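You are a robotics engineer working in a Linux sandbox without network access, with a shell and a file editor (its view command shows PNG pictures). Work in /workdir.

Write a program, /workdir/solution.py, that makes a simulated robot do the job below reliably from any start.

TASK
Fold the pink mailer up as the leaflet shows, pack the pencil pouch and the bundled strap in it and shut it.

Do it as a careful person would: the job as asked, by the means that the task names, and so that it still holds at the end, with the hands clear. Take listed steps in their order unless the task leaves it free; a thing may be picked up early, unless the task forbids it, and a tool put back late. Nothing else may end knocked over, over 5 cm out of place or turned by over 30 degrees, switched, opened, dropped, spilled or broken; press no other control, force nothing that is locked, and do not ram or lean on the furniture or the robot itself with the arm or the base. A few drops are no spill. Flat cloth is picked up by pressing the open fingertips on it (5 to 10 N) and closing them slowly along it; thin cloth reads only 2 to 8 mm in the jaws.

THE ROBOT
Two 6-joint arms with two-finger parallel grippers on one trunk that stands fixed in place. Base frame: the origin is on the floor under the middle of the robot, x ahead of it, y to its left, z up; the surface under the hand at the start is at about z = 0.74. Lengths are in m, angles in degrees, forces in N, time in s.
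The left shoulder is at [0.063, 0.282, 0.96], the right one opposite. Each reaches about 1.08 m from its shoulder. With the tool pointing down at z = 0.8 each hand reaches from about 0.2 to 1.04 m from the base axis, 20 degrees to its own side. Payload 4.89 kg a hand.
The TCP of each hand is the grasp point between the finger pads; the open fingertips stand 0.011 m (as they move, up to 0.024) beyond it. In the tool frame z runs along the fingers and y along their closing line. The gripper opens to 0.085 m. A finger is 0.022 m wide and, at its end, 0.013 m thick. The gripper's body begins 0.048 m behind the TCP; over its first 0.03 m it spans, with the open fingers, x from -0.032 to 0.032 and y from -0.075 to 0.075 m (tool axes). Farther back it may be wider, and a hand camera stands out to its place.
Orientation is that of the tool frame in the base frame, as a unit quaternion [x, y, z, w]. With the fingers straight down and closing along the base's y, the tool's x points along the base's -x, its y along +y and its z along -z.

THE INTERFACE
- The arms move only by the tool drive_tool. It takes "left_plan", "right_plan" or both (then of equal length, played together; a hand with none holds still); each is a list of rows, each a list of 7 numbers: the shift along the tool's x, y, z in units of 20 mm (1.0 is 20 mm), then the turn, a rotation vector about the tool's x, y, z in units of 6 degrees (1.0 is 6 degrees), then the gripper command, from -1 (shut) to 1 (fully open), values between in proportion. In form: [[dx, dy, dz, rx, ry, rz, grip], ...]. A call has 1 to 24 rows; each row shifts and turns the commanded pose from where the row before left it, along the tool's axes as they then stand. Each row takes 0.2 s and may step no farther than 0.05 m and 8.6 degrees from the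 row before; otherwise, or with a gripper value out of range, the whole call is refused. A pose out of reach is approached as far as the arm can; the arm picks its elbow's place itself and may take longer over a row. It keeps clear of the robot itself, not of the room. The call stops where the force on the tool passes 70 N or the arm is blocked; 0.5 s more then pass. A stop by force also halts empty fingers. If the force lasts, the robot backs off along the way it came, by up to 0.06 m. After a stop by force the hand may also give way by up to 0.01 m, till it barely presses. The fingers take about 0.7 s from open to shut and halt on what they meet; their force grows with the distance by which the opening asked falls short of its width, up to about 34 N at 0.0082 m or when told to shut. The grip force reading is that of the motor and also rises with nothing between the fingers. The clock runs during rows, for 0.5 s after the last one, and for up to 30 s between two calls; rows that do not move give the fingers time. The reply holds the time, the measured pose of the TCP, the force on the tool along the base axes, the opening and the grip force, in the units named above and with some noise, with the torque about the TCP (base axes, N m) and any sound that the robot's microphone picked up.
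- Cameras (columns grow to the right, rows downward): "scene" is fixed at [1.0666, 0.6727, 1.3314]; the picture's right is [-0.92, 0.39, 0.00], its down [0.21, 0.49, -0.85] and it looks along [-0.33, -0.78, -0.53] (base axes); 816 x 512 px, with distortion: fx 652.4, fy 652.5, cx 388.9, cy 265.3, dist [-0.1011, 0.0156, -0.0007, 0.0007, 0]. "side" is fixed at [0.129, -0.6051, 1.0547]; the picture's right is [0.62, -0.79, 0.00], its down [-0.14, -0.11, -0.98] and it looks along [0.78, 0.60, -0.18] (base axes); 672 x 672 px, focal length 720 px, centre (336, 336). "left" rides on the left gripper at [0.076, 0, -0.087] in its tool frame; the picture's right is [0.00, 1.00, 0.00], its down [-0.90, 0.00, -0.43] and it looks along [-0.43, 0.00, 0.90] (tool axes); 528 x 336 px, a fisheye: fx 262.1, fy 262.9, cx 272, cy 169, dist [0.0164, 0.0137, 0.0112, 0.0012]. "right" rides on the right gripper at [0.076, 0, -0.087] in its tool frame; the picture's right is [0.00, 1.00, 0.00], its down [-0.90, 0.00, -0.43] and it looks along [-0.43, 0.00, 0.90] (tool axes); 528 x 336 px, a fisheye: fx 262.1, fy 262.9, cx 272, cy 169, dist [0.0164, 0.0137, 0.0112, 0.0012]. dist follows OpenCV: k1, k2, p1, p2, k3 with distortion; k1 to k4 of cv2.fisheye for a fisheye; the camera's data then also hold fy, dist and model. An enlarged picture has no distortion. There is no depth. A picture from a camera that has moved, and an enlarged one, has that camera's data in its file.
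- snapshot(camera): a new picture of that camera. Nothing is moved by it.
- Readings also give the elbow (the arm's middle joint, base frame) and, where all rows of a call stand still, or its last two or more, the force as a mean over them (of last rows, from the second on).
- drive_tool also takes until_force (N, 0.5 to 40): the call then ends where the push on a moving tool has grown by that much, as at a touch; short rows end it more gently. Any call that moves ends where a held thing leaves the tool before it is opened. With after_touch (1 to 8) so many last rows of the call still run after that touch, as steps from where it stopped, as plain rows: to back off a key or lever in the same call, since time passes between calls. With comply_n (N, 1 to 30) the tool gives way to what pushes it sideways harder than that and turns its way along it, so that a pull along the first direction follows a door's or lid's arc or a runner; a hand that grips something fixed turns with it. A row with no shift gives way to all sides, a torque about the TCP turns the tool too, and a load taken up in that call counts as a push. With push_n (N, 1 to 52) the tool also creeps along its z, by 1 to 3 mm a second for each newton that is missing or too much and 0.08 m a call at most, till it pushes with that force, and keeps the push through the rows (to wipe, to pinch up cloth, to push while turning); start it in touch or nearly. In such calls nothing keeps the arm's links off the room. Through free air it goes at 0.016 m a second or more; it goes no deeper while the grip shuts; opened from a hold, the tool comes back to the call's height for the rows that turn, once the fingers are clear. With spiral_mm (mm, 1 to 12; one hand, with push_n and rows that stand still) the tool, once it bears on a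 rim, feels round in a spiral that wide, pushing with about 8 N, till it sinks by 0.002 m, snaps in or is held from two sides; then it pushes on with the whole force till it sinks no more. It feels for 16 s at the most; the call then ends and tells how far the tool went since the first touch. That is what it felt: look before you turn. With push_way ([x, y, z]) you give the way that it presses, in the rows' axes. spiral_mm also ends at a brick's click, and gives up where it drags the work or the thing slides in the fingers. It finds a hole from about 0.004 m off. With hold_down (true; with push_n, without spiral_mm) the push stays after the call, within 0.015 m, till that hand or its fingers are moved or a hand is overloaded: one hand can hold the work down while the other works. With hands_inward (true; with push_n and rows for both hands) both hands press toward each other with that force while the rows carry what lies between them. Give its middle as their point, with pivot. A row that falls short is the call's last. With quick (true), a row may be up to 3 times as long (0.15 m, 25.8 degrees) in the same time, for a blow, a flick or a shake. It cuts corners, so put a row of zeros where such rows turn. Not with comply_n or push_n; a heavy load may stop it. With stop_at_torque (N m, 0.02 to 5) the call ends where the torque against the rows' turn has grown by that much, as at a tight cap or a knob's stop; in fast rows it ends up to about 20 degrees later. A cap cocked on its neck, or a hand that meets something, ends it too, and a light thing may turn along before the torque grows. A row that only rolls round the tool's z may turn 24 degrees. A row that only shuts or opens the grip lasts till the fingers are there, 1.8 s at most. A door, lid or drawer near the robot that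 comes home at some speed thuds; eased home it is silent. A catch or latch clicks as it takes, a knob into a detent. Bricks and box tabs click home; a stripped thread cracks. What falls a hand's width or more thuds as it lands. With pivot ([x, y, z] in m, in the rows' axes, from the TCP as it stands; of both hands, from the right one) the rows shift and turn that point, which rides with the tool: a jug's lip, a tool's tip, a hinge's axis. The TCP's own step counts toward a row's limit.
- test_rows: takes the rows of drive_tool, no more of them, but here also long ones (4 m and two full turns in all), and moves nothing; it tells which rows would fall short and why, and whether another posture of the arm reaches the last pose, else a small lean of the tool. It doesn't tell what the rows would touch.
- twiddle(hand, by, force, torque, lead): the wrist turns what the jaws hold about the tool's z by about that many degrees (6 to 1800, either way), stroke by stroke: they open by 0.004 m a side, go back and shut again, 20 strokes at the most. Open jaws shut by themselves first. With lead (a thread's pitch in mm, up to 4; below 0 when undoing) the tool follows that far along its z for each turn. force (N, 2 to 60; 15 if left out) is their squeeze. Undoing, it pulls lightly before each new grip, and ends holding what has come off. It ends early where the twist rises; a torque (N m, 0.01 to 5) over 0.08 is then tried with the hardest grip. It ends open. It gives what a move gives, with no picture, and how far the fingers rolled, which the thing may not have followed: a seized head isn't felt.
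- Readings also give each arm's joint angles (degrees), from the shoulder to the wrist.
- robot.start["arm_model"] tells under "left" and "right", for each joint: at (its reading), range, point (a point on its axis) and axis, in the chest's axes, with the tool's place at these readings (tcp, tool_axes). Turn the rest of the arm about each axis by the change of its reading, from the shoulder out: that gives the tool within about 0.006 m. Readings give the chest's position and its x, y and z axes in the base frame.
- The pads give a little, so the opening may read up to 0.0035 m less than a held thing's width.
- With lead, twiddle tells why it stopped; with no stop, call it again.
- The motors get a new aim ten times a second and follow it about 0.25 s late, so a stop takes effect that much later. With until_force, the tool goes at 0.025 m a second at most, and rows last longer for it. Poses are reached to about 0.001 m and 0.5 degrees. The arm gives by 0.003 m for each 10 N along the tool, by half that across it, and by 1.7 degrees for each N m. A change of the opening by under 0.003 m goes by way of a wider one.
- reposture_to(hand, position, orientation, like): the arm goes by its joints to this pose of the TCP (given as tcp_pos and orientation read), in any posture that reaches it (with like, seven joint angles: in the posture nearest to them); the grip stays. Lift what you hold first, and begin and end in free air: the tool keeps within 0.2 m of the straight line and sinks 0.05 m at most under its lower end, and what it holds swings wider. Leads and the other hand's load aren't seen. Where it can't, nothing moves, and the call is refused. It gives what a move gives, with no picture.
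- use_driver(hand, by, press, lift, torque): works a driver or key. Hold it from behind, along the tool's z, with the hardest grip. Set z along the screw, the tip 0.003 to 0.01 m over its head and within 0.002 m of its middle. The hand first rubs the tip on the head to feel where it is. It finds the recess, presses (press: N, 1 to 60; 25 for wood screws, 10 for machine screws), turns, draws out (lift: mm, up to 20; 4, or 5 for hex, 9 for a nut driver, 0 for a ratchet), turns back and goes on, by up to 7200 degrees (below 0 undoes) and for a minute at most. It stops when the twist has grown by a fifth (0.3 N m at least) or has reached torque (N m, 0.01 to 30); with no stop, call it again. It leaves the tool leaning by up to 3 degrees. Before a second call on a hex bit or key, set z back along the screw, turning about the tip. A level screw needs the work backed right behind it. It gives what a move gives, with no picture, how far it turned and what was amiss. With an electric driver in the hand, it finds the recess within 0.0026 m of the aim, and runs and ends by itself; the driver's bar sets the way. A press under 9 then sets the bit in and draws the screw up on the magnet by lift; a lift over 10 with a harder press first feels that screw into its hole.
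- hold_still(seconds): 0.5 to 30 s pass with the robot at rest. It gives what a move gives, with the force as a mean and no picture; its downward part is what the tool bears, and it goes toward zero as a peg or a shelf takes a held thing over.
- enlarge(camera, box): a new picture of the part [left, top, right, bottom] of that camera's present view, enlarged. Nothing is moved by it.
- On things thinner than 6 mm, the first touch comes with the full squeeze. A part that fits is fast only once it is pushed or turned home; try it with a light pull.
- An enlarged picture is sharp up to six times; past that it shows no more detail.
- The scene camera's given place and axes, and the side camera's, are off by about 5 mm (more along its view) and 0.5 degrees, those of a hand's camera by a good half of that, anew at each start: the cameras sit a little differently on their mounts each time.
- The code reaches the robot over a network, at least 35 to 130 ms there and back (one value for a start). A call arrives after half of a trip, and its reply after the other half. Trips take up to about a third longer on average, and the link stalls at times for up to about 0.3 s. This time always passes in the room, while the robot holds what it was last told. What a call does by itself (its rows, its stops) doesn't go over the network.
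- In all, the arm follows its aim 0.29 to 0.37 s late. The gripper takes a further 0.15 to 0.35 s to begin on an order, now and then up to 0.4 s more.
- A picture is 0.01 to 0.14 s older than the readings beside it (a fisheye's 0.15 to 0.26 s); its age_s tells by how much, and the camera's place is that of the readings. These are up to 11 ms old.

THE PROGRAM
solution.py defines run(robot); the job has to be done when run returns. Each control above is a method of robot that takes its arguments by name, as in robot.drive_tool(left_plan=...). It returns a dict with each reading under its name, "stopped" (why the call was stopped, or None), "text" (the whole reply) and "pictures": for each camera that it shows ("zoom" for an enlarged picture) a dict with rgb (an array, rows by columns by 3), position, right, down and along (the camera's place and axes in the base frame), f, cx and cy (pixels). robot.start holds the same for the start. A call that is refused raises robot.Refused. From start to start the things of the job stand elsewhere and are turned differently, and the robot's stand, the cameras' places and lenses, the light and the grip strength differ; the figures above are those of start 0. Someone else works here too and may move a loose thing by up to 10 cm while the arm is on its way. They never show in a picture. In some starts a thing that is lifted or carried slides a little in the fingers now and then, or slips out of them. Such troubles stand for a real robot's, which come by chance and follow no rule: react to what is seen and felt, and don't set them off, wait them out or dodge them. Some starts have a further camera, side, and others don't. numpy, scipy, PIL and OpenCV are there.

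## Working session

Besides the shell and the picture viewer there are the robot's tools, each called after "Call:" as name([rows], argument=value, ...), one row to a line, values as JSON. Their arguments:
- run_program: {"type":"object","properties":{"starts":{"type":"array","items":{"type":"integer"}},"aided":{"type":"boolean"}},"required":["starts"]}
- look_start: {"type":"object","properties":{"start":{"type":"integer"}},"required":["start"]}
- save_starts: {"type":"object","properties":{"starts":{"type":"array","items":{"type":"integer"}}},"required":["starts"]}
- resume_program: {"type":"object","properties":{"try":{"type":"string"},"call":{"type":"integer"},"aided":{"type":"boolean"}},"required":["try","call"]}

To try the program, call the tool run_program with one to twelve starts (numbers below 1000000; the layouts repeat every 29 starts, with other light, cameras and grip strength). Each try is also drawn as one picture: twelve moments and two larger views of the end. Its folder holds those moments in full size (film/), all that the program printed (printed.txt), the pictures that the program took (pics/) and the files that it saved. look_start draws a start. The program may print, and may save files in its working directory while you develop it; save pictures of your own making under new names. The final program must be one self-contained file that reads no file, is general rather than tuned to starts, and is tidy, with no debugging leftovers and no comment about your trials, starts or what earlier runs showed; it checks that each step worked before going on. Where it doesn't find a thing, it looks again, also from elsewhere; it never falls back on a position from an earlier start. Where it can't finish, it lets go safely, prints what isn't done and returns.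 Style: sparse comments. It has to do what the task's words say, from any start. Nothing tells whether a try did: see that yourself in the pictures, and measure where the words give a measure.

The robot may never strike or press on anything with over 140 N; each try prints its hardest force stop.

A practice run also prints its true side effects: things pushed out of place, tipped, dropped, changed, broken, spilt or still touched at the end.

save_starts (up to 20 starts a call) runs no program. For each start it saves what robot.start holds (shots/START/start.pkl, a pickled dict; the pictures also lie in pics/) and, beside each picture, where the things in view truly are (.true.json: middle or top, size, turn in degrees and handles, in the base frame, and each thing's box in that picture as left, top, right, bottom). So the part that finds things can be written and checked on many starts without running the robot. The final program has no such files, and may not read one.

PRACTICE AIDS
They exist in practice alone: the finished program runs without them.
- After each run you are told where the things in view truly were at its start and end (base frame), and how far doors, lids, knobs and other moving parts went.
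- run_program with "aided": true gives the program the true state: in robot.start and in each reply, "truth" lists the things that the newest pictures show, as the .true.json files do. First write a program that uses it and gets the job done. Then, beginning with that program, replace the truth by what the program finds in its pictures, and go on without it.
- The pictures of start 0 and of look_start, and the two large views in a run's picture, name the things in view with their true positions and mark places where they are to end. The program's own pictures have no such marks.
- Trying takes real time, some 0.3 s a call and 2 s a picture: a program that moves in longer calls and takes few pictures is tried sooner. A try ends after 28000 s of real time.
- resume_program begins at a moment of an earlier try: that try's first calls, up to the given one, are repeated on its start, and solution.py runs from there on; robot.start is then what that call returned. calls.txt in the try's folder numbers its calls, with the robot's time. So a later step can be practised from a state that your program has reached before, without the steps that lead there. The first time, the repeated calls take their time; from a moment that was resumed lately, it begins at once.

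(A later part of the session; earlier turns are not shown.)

```bash
cd /workdir; ls; ls src dev; wc -l src/*
```

```text
dev
pics
runs
shots
solution.py
src
start0
tmp
dev:
build.py
core.py
e1.py
e2.py
kin.py
lib0.py
lib1.py
lk.py
mock.py
mont.py
ortho.py
p.sh
rig.py
shots.py
st.py
survey0.py
v1.py
wrap.py
x1.py
x2.py
x3.py

src:
1_geometry.py
2_motion.py
3_vision.py
4_hands.py
5_job.py
  224 src/1_geometry.py
  136 src/2_motion.py
  203 src/3_vision.py
  144 src/4_hands.py
  518 src/5_job.py
 1225 total
```

```bash
cd /workdir; cat src/1_geometry.py src/2_motion.py
```

```text
"""Folds the pink mailer, packs the pouch and the strap and shuts the lid.

Lengths are in mm, angles in degrees. The mailer's frame lies under the middle of its base:
X to the right as seen from the robot, Y toward the lid, Z up.
"""
import cv2
import numpy as np
from scipy import ndimage, spatial
from scipy.spatial.transform import Rotation

SIDE = {'left': -1, 'right': 1}
OTHER = {'left': 'right', 'right': 'left'}
OUTWARD = {'left': 180, 'right': 0}
ACROSS, BACK, UP = np.eye(3)
BENCH = 740.0
FULL = 85.0
PAD = 6.5
CARD = 3.0


class Trouble(Exception):
    pass


def vec(*v):
    return np.array(v, float)


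def unit(v):
    return v / np.linalg.norm(v, axis=-1, keepdims=True)


def turn(axis, degrees):
    return cv2.Rodrigues(unit(np.asarray(axis, float)) * np.radians(degrees))[0]


def heading(degrees):
    return vec(np.cos(np.radians(degrees)), np.sin(np.radians(degrees)), 0)


def grid(*axes):
    return np.stack(np.meshgrid(*axes, indexing='ij'), -1).reshape(-1, len(axes)).astype(float)


def tool(camera_to, lean_to=0, lean=0):
    """Fingers down, the hand camera toward one azimuth, the hand leaning toward another."""
    return turn(heading(lean_to + 90), lean) @ turn(UP, camera_to - 180) @ np.diag([-1., 1, -1])


def from_side(hand, lean):
    """The hand leans to its own side, camera on top."""
    return tool(OUTWARD[hand] + 180, OUTWARD[hand], lean)


def from_front(lean):
    return tool(270, 270, lean)


def tip_reach(gap):
    """How far the fingertips stand beyond the TCP."""
    return np.sqrt(57 ** 2 - (gap / 2 - 6.2) ** 2) - 33


class Pose:
    """TCP place, tool axes and jaw opening."""

    def __init__(self, p, R, gap):
        self.p, self.R, self.gap = np.asarray(p, float), R, gap

    @classmethod
    def of_tip(cls, point, R, gap=0, x=0, y=0):
        return cls(point - R @ vec(x, y, tip_reach(gap)), R, gap)

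    @classmethod
    def of_paddle(cls, point, R, toward):
        """The shut fingers, with the edge of their tip that leads that way at the point."""
        lead = np.clip(8 * R.T @ toward, -1, 1)
        return cls.of_tip(point, R, 0, 11 * lead[0], PAD * lead[1])

    @classmethod
    def of_finger(cls, point, R, gap, toward):
        """The open finger on that side, with the inner edge of its tip at the point."""
        return cls.of_tip(point, R, gap, 0, gap / 2 * np.sign(R[:, 1] @ toward))

    def tip(self):
        return self.p + self.R[:, 2] * tip_reach(self.gap)

    def shifted(self, by):
        return Pose(self.p + by, self.R, self.gap)

    def back(self, by):
        return self.shifted(-by * self.R[:, 2])

    def raised(self, height):
        return self.shifted(UP * max(0, height - self.tip()[2]))

    def turned(self, point, axis, degrees):
        Q = turn(axis, degrees)
        return Pose(point + Q @ (self.p - point), Q @ self.R, self.gap)

    def jaws(self, gap):
        return Pose(self.p, self.R, gap)

    def loaded(self, force, torque):
        """The aim at which the yielding arm stands here under this load."""
        give = self.R @ (vec(.15, .15, .3) * (self.R.T @ force))
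        twist = Rotation.from_rotvec(-np.radians(1.7) * np.asarray(torque)).as_matrix()
        return Pose(self.p - give, twist @ self.R, self.gap)


class Frame:
    """An upright frame in the base frame."""

    def __init__(self, x, y, yaw, z=BENCH):
        self.o, self.yaw, self.R = vec(x, y, z), yaw, turn(UP, yaw)

    def out(self, thing):
        if isinstance(thing, Pose):
            return Pose(self.out(thing.p), self.R @ thing.R, thing.gap)
        return self.o + thing @ self.R.T

    def into(self, thing):
        if isinstance(thing, Pose):
            return Pose(self.into(thing.p), self.R.T @ thing.R, thing.gap)
        return (thing - self.o) @ self.R

    def apart(self, other):
        """How far a point 100 mm from the origin may lie from its place in the other frame."""
        return np.linalg.norm((self.o - other.o)[:2]) + 100 * np.linalg.norm(self.R[:, 0] - other.R[:, 0])


def placed(points, places, z):
    """The points in the base frame for each of the places (x, y, yaw)."""
    spin = np.exp(1j * np.radians(places[:, 2:]))
    flat = (points[:, 0] + 1j * points[:, 1]) * spin + places[:, :1] + 1j * places[:, 1:2]
    return np.stack([flat.real, flat.imag, np.broadcast_to(z + points[:, 2], flat.shape)], -1)


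class Panel:
    """A panel of the flat blank. It extends one way from its crease, which lies so far that way from the origin."""

    def __init__(self, parent, way, crease, corners):
        self.parent, self.way = parent, way
        self.pivot, self.axis = crease * way + UP * CARD / 2, np.cross(way, UP)
        corners = np.array([(x, y, CARD / 2) for x, y in corners])
        following = np.roll(corners, -1, 0)
        sense = np.sign(np.cross(corners, following)[:, 2].sum())
        rim, along = [], []
        for a, b in zip(corners, following):
            n = int(np.linalg.norm(b - a) / 6) + 1
            rim += [a + (b - a) * (i + .5) / n for i in range(n)]
            along += [sense * unit(b - a)] * n
        self.rim, self.along = np.array(rim), np.array(along)
        self.outward = np.cross(self.along, UP)


def blank():
    def both(*half):
        return list(half) + [(-x, y) for x, y in reversed(half)]

    def flip(corners, kx, ky=1):
        return [(kx * x, ky * y) for x, y in corners]

    panels = {
        'base': Panel(None, BACK, 0, both((90.8, -54), (90.8, 54))),
        'front': Panel('base', -BACK, 54, both((4, -103), (9, -107), (10.5, -112.8), (87.5, -112.8), (87.5, -54))),
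        'back': Panel('base', BACK, 54, both((87.5, 54), (87.5, 113.6))),
        'lid': Panel('back', BACK, 113.6, both((79.3, 113.6), (79.3, 217.6))),
        'tuck': Panel('lid', BACK, 217.6, both((74.9, 217.6), (74.9, 250), (71.3, 259.5), (63.8, 266.4), (54.5, 269.8)))}
    ear = [(87.5, 56), (132, 56), (136.8, 61), (136.8, 94.5), (112, 109), (87.5, 111)]
    wing = [(79.3, 115.5), (94, 119), (108, 129.3), (122.6, 147.5), (128.9, 160), (128.9, 192.8), (79.3, 210.7)]
    inner = [(156.7, 51.3), (212.7, 48), (212.7, 38), (215.2, 37), (215.2, 20), (212.7, 19)]
    for hand, k in SIDE.items():
        for name, parent, crease, corners in (
                ('front ear', 'front', 87.5, flip(ear, 1, -1)),
                ('back ear', 'back', 87.5, ear),
                ('wing', 'lid', 79.3, wing),
                ('outer', 'base', 90.8, [(90.8, -55), (149.8, -55), (149.8, 55), (90.8, 55)]),
                ('top', hand + ' outer', 149.8, [(149.8, -51.3), (156.7, -51.3), (156.7, 51.3), (149.8, 51.3)]),
                ('inner', hand + ' top', 156.7, inner + flip(inner, 1, -1)[::-1])):
            panels[hand + ' ' + name] = Panel(parent, k * ACROSS, crease, flip(corners, k))
    return panels


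PANELS = blank()
OWNER = np.concatenate([[name] * len(panel.rim) for name, panel in PANELS.items()])


class Mailer:
    """Where the mailer stands and how far each crease is folded."""

    def __init__(self, frame, angles=None):
        self.frame, self.angle = frame, dict(angles or dict.fromkeys(PANELS, 0.))

    def folded(self, angles):
        return Mailer(self.frame, {**self.angle, **angles})

    def motion(self, name):
        """The turn and shift that take a panel from the flat blank to where it is."""
        panel = PANELS[name]
        if panel.parent is None:
            return np.eye(3), np.zeros(3)
        R, shift = self.motion(panel.parent)
        Q = turn(panel.axis, self.angle[name])
        return R @ Q, shift + R @ (panel.pivot - Q @ panel.pivot)

    def point(self, name, out, aside, above=-CARD / 2):
        """A point so far out from a panel's crease, by default on the outer face; aside is its X or Y when flat."""
        panel = PANELS[name]
        R, shift = self.motion(name)
        return shift + R @ (panel.pivot + out * panel.way + aside * np.abs(panel.axis) + above * UP)

    def pushing(self, name, angle, out, aside, R):
        """The shut fingers on the outer face of a panel that is folded so far."""
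        bent = self.folded({name: angle})
        return Pose.of_paddle(bent.point(name, out, aside), R, bent.motion(name)[0] @ UP)

    def rim(self):
        """Points round every panel, with the directions along the rim and away from the panel."""
        parts = []
        for name, panel in PANELS.items():
            R, shift = self.motion(name)
            parts.append(np.stack([panel.rim @ R.T + shift, panel.along @ R.T, panel.outward @ R.T]))
        return np.concatenate(parts, 1)


class Linkage:
    """Kinematics of one arm, from the model that the robot gives."""
    JOINTS = [0, 1, 3, 4, 5, 6]

    def __init__(self, start, hand):
        model = start['arm_model'][hand]
        chest, axes = 1000 * vec(*start['chest position']), np.array(start['chest axes'])
        self.home = np.array(model['at'])[self.JOINTS]
        self.low, self.high = np.array(model['range'])[self.JOINTS].T
        self.points = chest + 1000 * np.array(model['point'])[self.JOINTS] @ axes
        self.axes = unit(np.array(model['axis'])[self.JOINTS] @ axes)
        self.tcp = chest + 1000 * np.array(model['tcp']) @ axes
        self.tool = Rotation.from_matrix((np.array(model['tool_axes']) @ axes).T).as_matrix()

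    def forward(self, q):
        """TCP, tool axes, and each joint's point and axis."""
        spins = Rotation.from_rotvec(self.axes * np.radians(q - self.home)[:, None]).as_matrix()
        R, shift, points, axes = np.eye(3), np.zeros(3), [], []
        for point, axis, spin in zip(self.points, self.axes, spins):
            points.append(R @ point + shift)
            axes.append(R @ axis)
            R = R @ spin
            shift = points[-1] - R @ point
        return R @ self.tcp + shift, R @ self.tool, np.array(points), np.array(axes)

    def follow(self, q, pose):
        """The joint angles after going straight to the pose, limits aside; None if out of reach."""
        for _ in range(60):
            p, R, points, axes = self.forward(q)
            miss = np.r_[pose.p - p, 200 * spin_of(pose.R @ R.T)]
            size = np.linalg.norm(miss)
            if size < .5:
                return q
            J = np.vstack([np.cross(axes, p - points).T, 200 * axes.T])
            change = np.degrees(J.T @ np.linalg.solve(J @ J.T + 25 * np.eye(6), miss * min(1, 70 / size)))
            q = q + change * min(1, 20 / np.abs(change).max())
        return None

    def posture(self, pose):
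        """Joint angles for the pose with the elbow up and the wrist as at the start."""
        swing = Rotation.align_vectors([pose.R[:, 2]], [self.tool[:, 2]])[0].as_matrix()
        q = self.follow(self.home, Pose(pose.p, swing @ self.tool, 0))
        q = q if q is None else self.follow(q, pose)
        if q is not None:
            q[5] = (q[5] + 180) % 360 - 180
        return q

    def reaches(self, *poses):
        """Whether the arm can go through the poses in one posture."""
        q = self.posture(poses[0])
        for pose in poses:
            q = q if q is None else self.follow(q, pose)
            if q is None or np.any(q < self.low + 3) or np.any(q > self.high - 3) or q[2] < 14:
                return False
        return True


def spin_of(R):
    return Rotation.from_matrix(R).as_rotvec()


class Arms:
    """Moves the hands through poses in the base frame and keeps track of their aims."""

    def __init__(self, robot):
        self.robot, self.reply, self.heard, self.aim = robot, robot.start, '', {}
        self.linkage = {hand: Linkage(robot.start, hand) for hand in SIDE}
        for hand in SIDE:
            self.rebase(hand, self.gap(hand))

    def gap(self, hand):
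        return min(FULL, 1000 * self.reply[hand + '_opening'])

    def force(self, hand):
        return vec(*self.reply.get(hand + '_mean force', self.reply[hand + '_wrist_force']))

    def pose(self, hand):
        R = Rotation.from_quat(self.reply[hand + '_orientation']).as_matrix()
        return Pose(1000 * vec(*self.reply[hand + '_tcp_pos']), R, self.gap(hand))

    def rebase(self, hand, gap=None):
        """Takes the aim anew from the readings."""
        now = self.pose(hand).jaws(self.aim[hand].gap if gap is None else gap)
        if np.linalg.norm(self.force(hand)) > 2:
            now = now.loaded(self.force(hand), self.reply[hand + '_torque'])
        self.aim[hand] = now

    def across(self, hand, start, goal):
        """Poses from start to goal: the fingertips go straight, the wrist turns within its limits."""
        arm = self.linkage[hand]
        a, b = arm.posture(start), arm.posture(goal)
        if a is None or not arm.reaches(goal):
            raise Trouble('the %s hand cannot reach its place' % hand)
        n = int(np.abs(b - a)[3:].max() / 30) + 1
        return [Pose.of_tip(start.tip() + t * (goal.tip() - start.tip()), arm.forward(a + t * (b - a))[1], goal.gap)
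                for t in np.arange(1, n) / n] + [goal]

    def rows(self, paths, step, swing):
        at = {hand: self.aim[hand] for hand in paths}
        rows = {hand: [] for hand in paths}
        for goals in zip(*paths.values()):
            legs = {hand: (goal.p - at[hand].p, spin_of(at[hand].R.T @ goal.R), goal) for hand, goal in zip(paths, goals)}
            n = max(max(np.linalg.norm(shift) / step, np.degrees(np.linalg.norm(spin)) / swing)
                    for shift, spin, _ in legs.values())
            n = max(1, int(np.ceil(n)))
            for hand, (shift, spin, goal) in legs.items():
                R = at[hand].R
                for gap in np.linspace(at[hand].gap, goal.gap, n + 1)[1:]:
                    grip = np.clip(2 * gap / FULL - 1, -1, 1)
                    rows[hand].append([float(v) for v in (*(R.T @ shift / n / 20), *(np.degrees(spin) / n / 6), grip)])
                    R = R @ Rotation.from_rotvec(spin / n).as_matrix()
                at[hand] = goal
        return rows

    def move(self, paths, step=40, swing=8, **options):
        """Returns why the move was stopped, or None."""
        rows = self.rows(paths, step, swing)
        if not options:
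            rows = {hand: plan + [[0.] * 6 + plan[-1][6:]] for hand, plan in rows.items()}
        for first in range(0, len(next(iter(rows.values()))), 24):
            plans = {hand + '_plan': plan[first:first + 24] for hand, plan in rows.items()}
            self.reply = self.robot.drive_tool(**plans, **options)
            self.heard += str(self.reply.get('heard', ''))
            if self.reply['stopped']:
                for hand in paths:
                    self.rebase(hand, (plans[hand + '_plan'][-1][6] + 1) * FULL / 2)
                return self.reply['stopped']
        for hand, path in paths.items():
            free = not options and np.linalg.norm(self.force(hand)) < 2.5
            self.aim[hand] = self.pose(hand).jaws(path[-1].gap) if free else path[-1]
        return None

    def wait(self, seconds=.5):
        self.reply = self.robot.hold_still(seconds=seconds)
```

```bash
cd /workdir; cat src/3_vision.py src/4_hands.py
```

```text
class Picture:
    """A picture of a hand camera. The mount is that camera's error: a shift and a turn in its own axes."""

    def __init__(self, data, mount):
        self.data, self.mount = data, mount
        self.place, self.axes = 1000 * vec(*data['position']), np.array([data[k] for k in ('right', 'down', 'along')])
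        red, green, blue = cv2.split(cv2.GaussianBlur(data['rgb'].astype(np.float32), (0, 0), .7) + 5)
        self.reds, light = (red, red - green), np.max([red, green, blue], 0)
        self.colour = np.dstack([np.log(red / green).clip(-.35, .3), np.log(blue / green).clip(-.45, .45)])
        self.lit = light > .42 * np.percentile(light, 85)
        self.card = self.lit & (self.colour[..., 1] > -.17) & (red < 2 * green) & ((red > 1.04 * green) | (red > 250))
        self.colour[self.lit & ~self.card, 0] = self.colour[self.lit & ~self.card, 0].clip(None, .04)

    def project(self, points, mount=None):
        mount, data = self.mount if mount is None else mount, self.data
        d = ((points - self.place) @ self.axes.T - mount[:3]) @ cv2.Rodrigues(np.radians(mount[3:]))[0]
        radius = np.hypot(d[..., 0], d[..., 1]) + 1e-9
        angle = np.arctan2(radius, d[..., 2]).clip(None, 1.5)
        scale = angle * np.polyval([*data['dist'][::-1], 1], angle ** 2) / radius
        return d[..., :2] * scale[..., None] * (data['f'], data['fy']) + (data['cx'], data['cy'])

    @staticmethod
    def read(image, pixels):
        """The image at the nearest pixels; zero outside it."""
        u, v = np.moveaxis(np.rint(pixels).astype(int), -1, 0)
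        inside = (u >= 0) & (u < image.shape[1]) & (v >= 0) & (v < image.shape[0])
        values = image[v * inside, u * inside]
        values[~inside] = 0
        return values

    def match(self, points, colours, places, z):
        """For each place, how well the picture's colours at the points go with the given ones."""
        scores = []
        for some in np.array_split(places, len(places) * len(points) // 300000 + 1):
            pixels = self.project(placed(points, some, z))
            weight = self.read(self.lit, pixels)[..., None]
            count = weight.sum(1, keepdims=True) + 1e-6
            seen, wanted = (weight * (c - (weight * c).sum(1, keepdims=True) / count)
                            for c in (self.read(self.colour, pixels), colours))
            noise = .04 ** 2 * len(points)
            scores.append((seen * wanted).sum((1, 2)) / np.sqrt(((seen ** 2).sum((1, 2)) + noise) * spread(colours)))
        return np.concatenate(scores)

    def shape(self, pixels):
        """The mask of the mailer whose rim falls on these pixels."""
        mask = np.zeros(self.lit.shape, np.uint8)
        for name in PANELS:
            cv2.fillPoly(mask, [np.rint(16 * pixels[OWNER == name]).astype(np.int32)], 1, shift=4)
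        return mask > 0

    def likeness(self, mailer):
        mask = self.shape(self.project(mailer.frame.out(mailer.rim()[0])))
        return np.corrcoef(np.r_[mask[self.lit], 0, 1], np.r_[self.colour[self.lit, 0], 0, 0])[0, 1]

    def outline(self, mailer):
        """The rim points on the mailer's silhouette: their numbers, pixels and outward normals."""
        points, along, outward = mailer.rim()
        face, sight = np.cross(outward, along), unit(mailer.frame.into(self.place) - points)
        facing = np.sum(face * sight, 1)
        far_side = np.sum(outward * sight, 1) < 0
        middle, ahead, beyond, edge = (self.project(mailer.frame.out(points + d)) for d in (
            0, along, outward, face * (CARD / 2 * np.sign(facing) * far_side)[:, None]))
        normal = unit((ahead - middle)[:, ::-1] * (1, -1) + 1e-9)
        normal *= np.sign(np.sum(normal * (beyond - middle), 1))[:, None]
        mask = self.shape(middle)
        keep = (np.abs(facing) > .2) & self.read(mask, middle - 4 * normal) & self.read(self.lit, middle - 4 * normal)
        for by in (2.5, 5):
            keep &= ~self.read(mask, middle + by * normal) & self.read(np.ones_like(mask), middle + by * normal)
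        return np.flatnonzero(keep), edge[keep], normal[keep]

    def edges(self, pixels, normal, reach):
        """How far along each normal the card ends, and whether it does within the reach."""
        steps = np.arange(-reach - 3, reach + 3.1, .5)
        line = pixels[:, None] + steps[:, None] * normal[:, None]
        profiles = [ndimage.map_coordinates(image, line.T[::-1], order=1, mode='nearest').T for image in self.reds]
        drop = -ndimage.gaussian_filter1d(profiles, 2, order=1).min(0)
        peaks = (drop == ndimage.maximum_filter1d(drop, 3)) & (drop > 1.5) & (np.abs(steps) <= reach)
        peaks &= self.read(self.card, line - 3 * normal[:, None])
        best = np.argmax((peaks * drop / (1 + .5 * (steps / reach) ** 2))[:, 1:-1], 1) + 1
        before, peak, after = (drop[np.arange(len(best)), best + i] for i in (-1, 0, 1))
        found = peaks.any(1)
        return found * (steps[best] + .25 * (after - before) / (2 * peak - before - after).clip(1e-6)), found


def spread(colours):
    return np.sum((colours - colours.mean(0)) ** 2)


MAT, PINK, GREY, BLUE, TAN, STRIPE = np.array([(-.22, -.15), (.22, .03), (0, -.05), (-.33, .4), (.03, -.17), (.24, .13)])


def search(pictures, points, colours, middle, reach, step, z):
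    """The best place (x, y, yaw) for a pattern of coloured points, and its score."""
    step = np.array(step, float)
    places = middle + grid(*(s * np.arange(-(r // s), r // s + 1) for r, s in zip(reach, step)))
    for _ in range(4):
        scores = np.max([picture.match(points, colours, places, z) for picture in pictures], 0)
        best, step = places[np.argsort(-scores)[:8]], step / 2
        places = np.unique((best[:, None] + grid(*[range(-2, 3)] * 3) * step).reshape(-1, 3), axis=0)
    return best[0], scores.max()


def locate(mailer, pictures, middle, reach):
    """The mailer, folded as it is, at the place where its silhouette fits best."""
    points, _, outward = mailer.rim()
    keep = np.unique(np.concatenate([picture.outline(mailer)[0] for picture in pictures]))
    if not any(mailer.angle.values()) or len(keep) < 40:
        inside = np.linalg.norm((points + 12 * outward)[:, None] - points, axis=2).min(1) < 8
        keep = np.flatnonzero(~inside)
    keep = keep[::len(keep) // 60 + 1]
    pattern = np.vstack([points[keep] - 13 * outward[keep], points[keep] + 13 * outward[keep]])
    colours = np.repeat([PINK, MAT], len(keep), 0)
    place, _ = search(pictures, pattern, colours, middle, reach, (18, 18, 8), mailer.frame.o[2])
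    return Mailer(Frame(*place, mailer.frame.o[2]), mailer.angle)


def refold(mailer, pictures, name):
    """The mailer with one crease at the angle that looks most like the pictures."""
    def merit(angle):
        likeness = np.mean([picture.likeness(mailer.folded({name: angle})) for picture in pictures])
        return likeness - 3e-5 * abs(angle - mailer.angle[name])

    return mailer.folded({name: max([mailer.angle[name], *range(0, 121, 10)], key=merit)})


def fit(mailer, pictures, doubt, mounts=()):
    """Lays the silhouette on the card's edges. Doubt tells by how much each crease's angle may be off.

    Returns the mailer and the share of the silhouette that fits. The mounts that are given are adjusted too.
    """
    names, frame = list(doubt), mailer.frame
    prior = np.r_[frame.o[:2], frame.yaw, [mailer.angle[name] for name in names], np.zeros(6 * len(mounts))]
    sigma = np.r_[20, 20, 10, list(doubt.values()), ([2] * 3 + [.3] * 3) * len(mounts)]

    def build(values):
        for mount, error in zip(mounts, values[3 + len(names):].reshape(-1, 6)):
            mount[:] = error
        return Mailer(Frame(*values[:3], frame.o[2]), {**mailer.angle, **dict(zip(names, values[3:]))})

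    def depths(values, outlines):
        model = build(values)
        points = model.frame.out(model.rim()[0])
        return np.concatenate([np.sum(picture.project(points[keep]) * normal, 1)
                               for picture, (keep, _, normal) in zip(pictures, outlines)])

    values = prior.copy()
    for reach in (14, 12, 9, 6, 4, 3, 2):
        model = build(values)
        outlines = [picture.outline(model) for picture in pictures]
        edges = [picture.edges(pixels, normal, reach) for picture, (_, pixels, normal) in zip(pictures, outlines)]
        miss, found = (np.concatenate(part) for part in zip(*edges))
        here = depths(values, outlines)
        glare = np.repeat(np.eye(len(pictures)), [len(keep) for keep, _, _ in outlines], 1)
        J = np.vstack([[10 * (depths(values + d, outlines) - here) for d in .1 * np.eye(len(values))], glare]).T
        stiffness, pull = np.r_[sigma, [.3] * len(glare)] ** -2., np.r_[prior - values, np.zeros(len(glare))]
        change = np.zeros(len(pull))
        for scale in np.array([1, .5, .3, .3, .3]) * reach:
            weighted = J.T * found / (1 + ((miss - J @ change) / scale) ** 2) ** 2
            change = np.linalg.solve(weighted @ J + np.diag(stiffness), weighted @ miss + stiffness * pull)
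        values = values + change[:len(values)]
    return build(values), np.sum(found & (np.abs(miss) < 1.5)) / max(len(miss), 50)


class Item:
    """A thing to pack, known by its colour and that of a mark on its top."""

    def __init__(self, name, size, body, mark, mark_size):
        self.name, (self.length, self.width, self.height) = name, size
        self.body, self.mark, self.mark_size = body, mark, vec(*mark_size)
        self.frame = None

    def pattern(self, columns, rows, ground):
        half = vec(self.length, self.width) / 2
        flat = grid(np.linspace(-1, 1, columns), np.linspace(-1, 1, rows)) * (half + 8)
        on, marked = (np.all(np.abs(flat) < size, 1, keepdims=True) for size in (half, self.mark_size / 2))
        heights = np.where(marked, self.height, self.height * .6)
        return np.c_[flat, heights], np.where(marked, self.mark, np.where(on, self.body, ground))

    def find(self, pictures, middle, reach, z=BENCH, ground=MAT):
        """The frame under the item, or None."""
        place, _ = search(pictures, *self.pattern(8, 5, ground), (*middle[:2], 0), (reach, reach, 90), (10, 10, 15), z)
        place, self.score = search(pictures, *self.pattern(30, 15, ground), place, (9, 9, 9), (3, 3, 3), z)
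        return Frame(*place, z) if self.score > .6 else None


def find_bench(pictures, mailer):
    """The frame at the front left corner of the green mat under the mailer, or None."""
    xs, ys = np.arange(250, 1250, 4), np.arange(-700, 700, 4)
    cells = grid(xs, ys, [BENCH])
    green = np.zeros(len(cells), bool)
    for picture in pictures:
        red, blue = picture.read(picture.colour * picture.lit[..., None], picture.project(cells)).T
        green |= (red < -.11) & (blue < .35 * red + .03)
    patches = ndimage.label(ndimage.binary_opening(green.reshape(len(xs), -1), iterations=2))[0].ravel()
    beside = spatial.KDTree(mailer.frame.out(mailer.rim()[0])).query(cells)[0] < 12
    mat = cells[np.isin(patches, np.flatnonzero(np.bincount(patches[beside])[1:] > 15) + 1)]
    if len(mat) < 2000:
        return None
    frame = min((Frame(0, 0, mailer.frame.yaw + by) for by in range(-45, 45)),
                key=lambda frame: np.ptp(frame.into(mat)[:, :2], axis=0).prod())
    return Frame(*frame.out(frame.into(mat).min(0))[:2], frame.yaw)


class Hands(Arms):
    """Moves and looks in the frame of the mailer."""

    def __init__(self, robot):
        super().__init__(robot)
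        self.mailer = Mailer(Frame(0, 0, 0))
        self.mount = {hand: np.zeros(6) for hand in SIDE}

    def at(self, hand):
        return self.mailer.frame.into(self.aim[hand])

    def stands(self, hand):
        return self.mailer.frame.into(self.pose(hand))

    def reaches(self, hand, *poses):
        return self.linkage[hand].reaches(*map(self.mailer.frame.out, poses))

    def clearance(self, *poses):
        """The least distance between the hand and the mailer on the way through the poses."""
        rim, parts = self.mailer.rim()[0], vec(((0, 0, -5), (13, 62, 29)), ((0, 0, -65), (19, 75, 30)),
                                               ((21, 0, -102), (76, 18, 18)), ((0, 0, -150), (40, 40, 55)))
        stops = [(a.p + t * (b.p - a.p), (a, b)[round(t)].R) for a, b in zip(poses, poses[1:]) for t in np.linspace(0, 1, 8)]
        return min(np.linalg.norm((np.abs((rim - p) @ R - middle) - half).clip(0), axis=1).min()
                   for p, R in stops for middle, half in parts)

    def both(self, paths, slack=20, **options):
        paths = {hand: [self.mailer.frame.out(pose) for pose in path] for hand, path in paths.items()}
        for _ in range(4):
            stopped = self.move(paths, **options)
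            if 'left the tool' not in str(stopped) or 'push_n' in options:
                break
            hand, path = next(iter(paths.items()))
            done = min(np.argmin([np.linalg.norm(pose.p - self.aim[hand].p) for pose in path]) + 1, len(path) - 1)
            paths = {hand: path[done:] for hand, path in paths.items()}
        if 'until_force' in options or 'push_n' in options:
            return stopped
        for hand, path in paths.items():
            if stopped or np.linalg.norm(self.pose(hand).p - path[-1].p) > slack:
                raise Trouble('the %s hand did not get to its place' % hand)

    def go(self, hand, *path, **options):
        return self.both({hand: path}, **options)

    def grip(self, hand, gap):
        self.go(hand, self.at(hand).jaws(gap))

    def push(self, hand, newtons, way, *path, **options):
        """Pushes that way along the path, or on the spot, and goes on pushing."""
        way = [float(v) for v in self.at(hand).R.T @ way]
        self.go(hand, *(path or [self.at(hand)] * 5), push_n=newtons, push_way=way, hold_down=True, **options)

    def lift(self, hand, by):
        self.rebase(hand)
        self.go(hand, self.at(hand).shifted(UP * by))

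    def route(self, hand, goal, height):
        """The way to above the goal, with the fingertips at least so high."""
        frame, start = self.mailer.frame, self.at(hand).raised(height)
        return [start] + [frame.into(pose) for pose in self.across(hand, frame.out(start), frame.out(goal.raised(height)))]

    def travel(self, goals, height, *then):
        routes = {hand: self.route(hand, goal, height) + list(then) for hand, goal in goals.items()}
        longest = max(map(len, routes.values()))
        self.both({hand: route + route[-1:] * (longest - len(route)) for hand, route in routes.items()})

    def approach(self, hand, pose, by, height):
        """Comes to the pose along the fingers."""
        self.travel({hand: pose.back(by)}, height, pose.back(by), pose)

    def pin(self, hand, pose, newtons, height):
        self.travel({hand: pose}, height, pose.shifted(8 * UP))
        if not self.go(hand, pose.shifted(-6 * UP), until_force=3, step=3):
            raise Trouble('the %s hand found nothing to hold down' % hand)
        self.push(hand, newtons, -UP)

    def pinch(self, hand, pose, thickness):
        self.go(hand, pose, step=3)
        self.go(hand, pose)
        self.feel(hand, thickness)

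    def feel(self, hand, thickness):
        if not thickness - 2.2 - .04 * thickness < self.gap(hand) < thickness + 4:
            raise Trouble('the %s hand does not hold what it should' % hand)

    def release(self, hand, gap, by):
        self.grip(hand, gap)
        self.go(hand, self.at(hand).back(by))

    def stand_by(self, *hands, nearer=0):
        """The hands go to their own sides, from where their cameras see the mailer."""
        self.travel({hand: Pose.of_tip(vec(SIDE[hand] * (220 - nearer), -30 - nearer, 170), from_side(hand, 50))
                     for hand in hands}, 150)

    def let_go(self):
        """Each hand opens a little, draws back and rises."""
        for hand in sorted(SIDE, key=lambda hand: -self.pose(hand).p[2]):
            self.rebase(hand, min(FULL, self.gap(hand) + 25))
            here = self.aim[hand]
            clear = here.back(60 if here.tip()[2] < BENCH + 230 else 0)
            for pose in here, clear, clear.raised(BENCH + 240):
                self.move({hand: [pose]})

    def look(self, *hands):
        self.wait()
        return [Picture(self.robot.snapshot(camera=hand)['pictures'][hand], self.mount[hand]) for hand in hands]

    def expect(self, angles):
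        self.mailer = self.mailer.folded(angles)

    def recognise(self, pictures, unsure):
        """Brings the mailer's place and folds up to date, if the pictures show it."""
        doubt = {name: 12 if name in unsure else 3 for name, angle in self.mailer.angle.items() if angle or name in unsure}
        for wide in False, True:
            mailer, frame = self.mailer, self.mailer.frame
            if wide:
                mailer = locate(mailer, pictures, (*frame.o[:2], frame.yaw), (130, 130, 50))
            mailer, share = fit(mailer, pictures, doubt)
            for name in unsure:
                mailer = refold(mailer, pictures, name)
            if unsure:
                mailer, share = fit(mailer, pictures, doubt)
            if share > .6:
                self.mailer = mailer
                return True
        return False

    def watch(self, hands, *unsure):
        """Looks at the mailer with the cameras of these hands, where they are."""
        if not any(self.recognise(self.look(*hands), unsure) for _ in range(2)):
            raise Trouble('the mailer is not to be seen')

    def inspect(self, hands, *unsure):
        """Looks at the mailer with free hands, if need be from several places."""
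        for nearer in 0, 60, -50:
            self.stand_by(*hands, nearer=nearer)
            if self.recognise(self.look(*hands), unsure):
                return
        raise Trouble('the mailer is not to be seen')

    def require(self, name, least):
        if self.mailer.angle[name] < least:
            raise Trouble('the %s panel is folded by only %.0f degrees' % (name, self.mailer.angle[name]))
```

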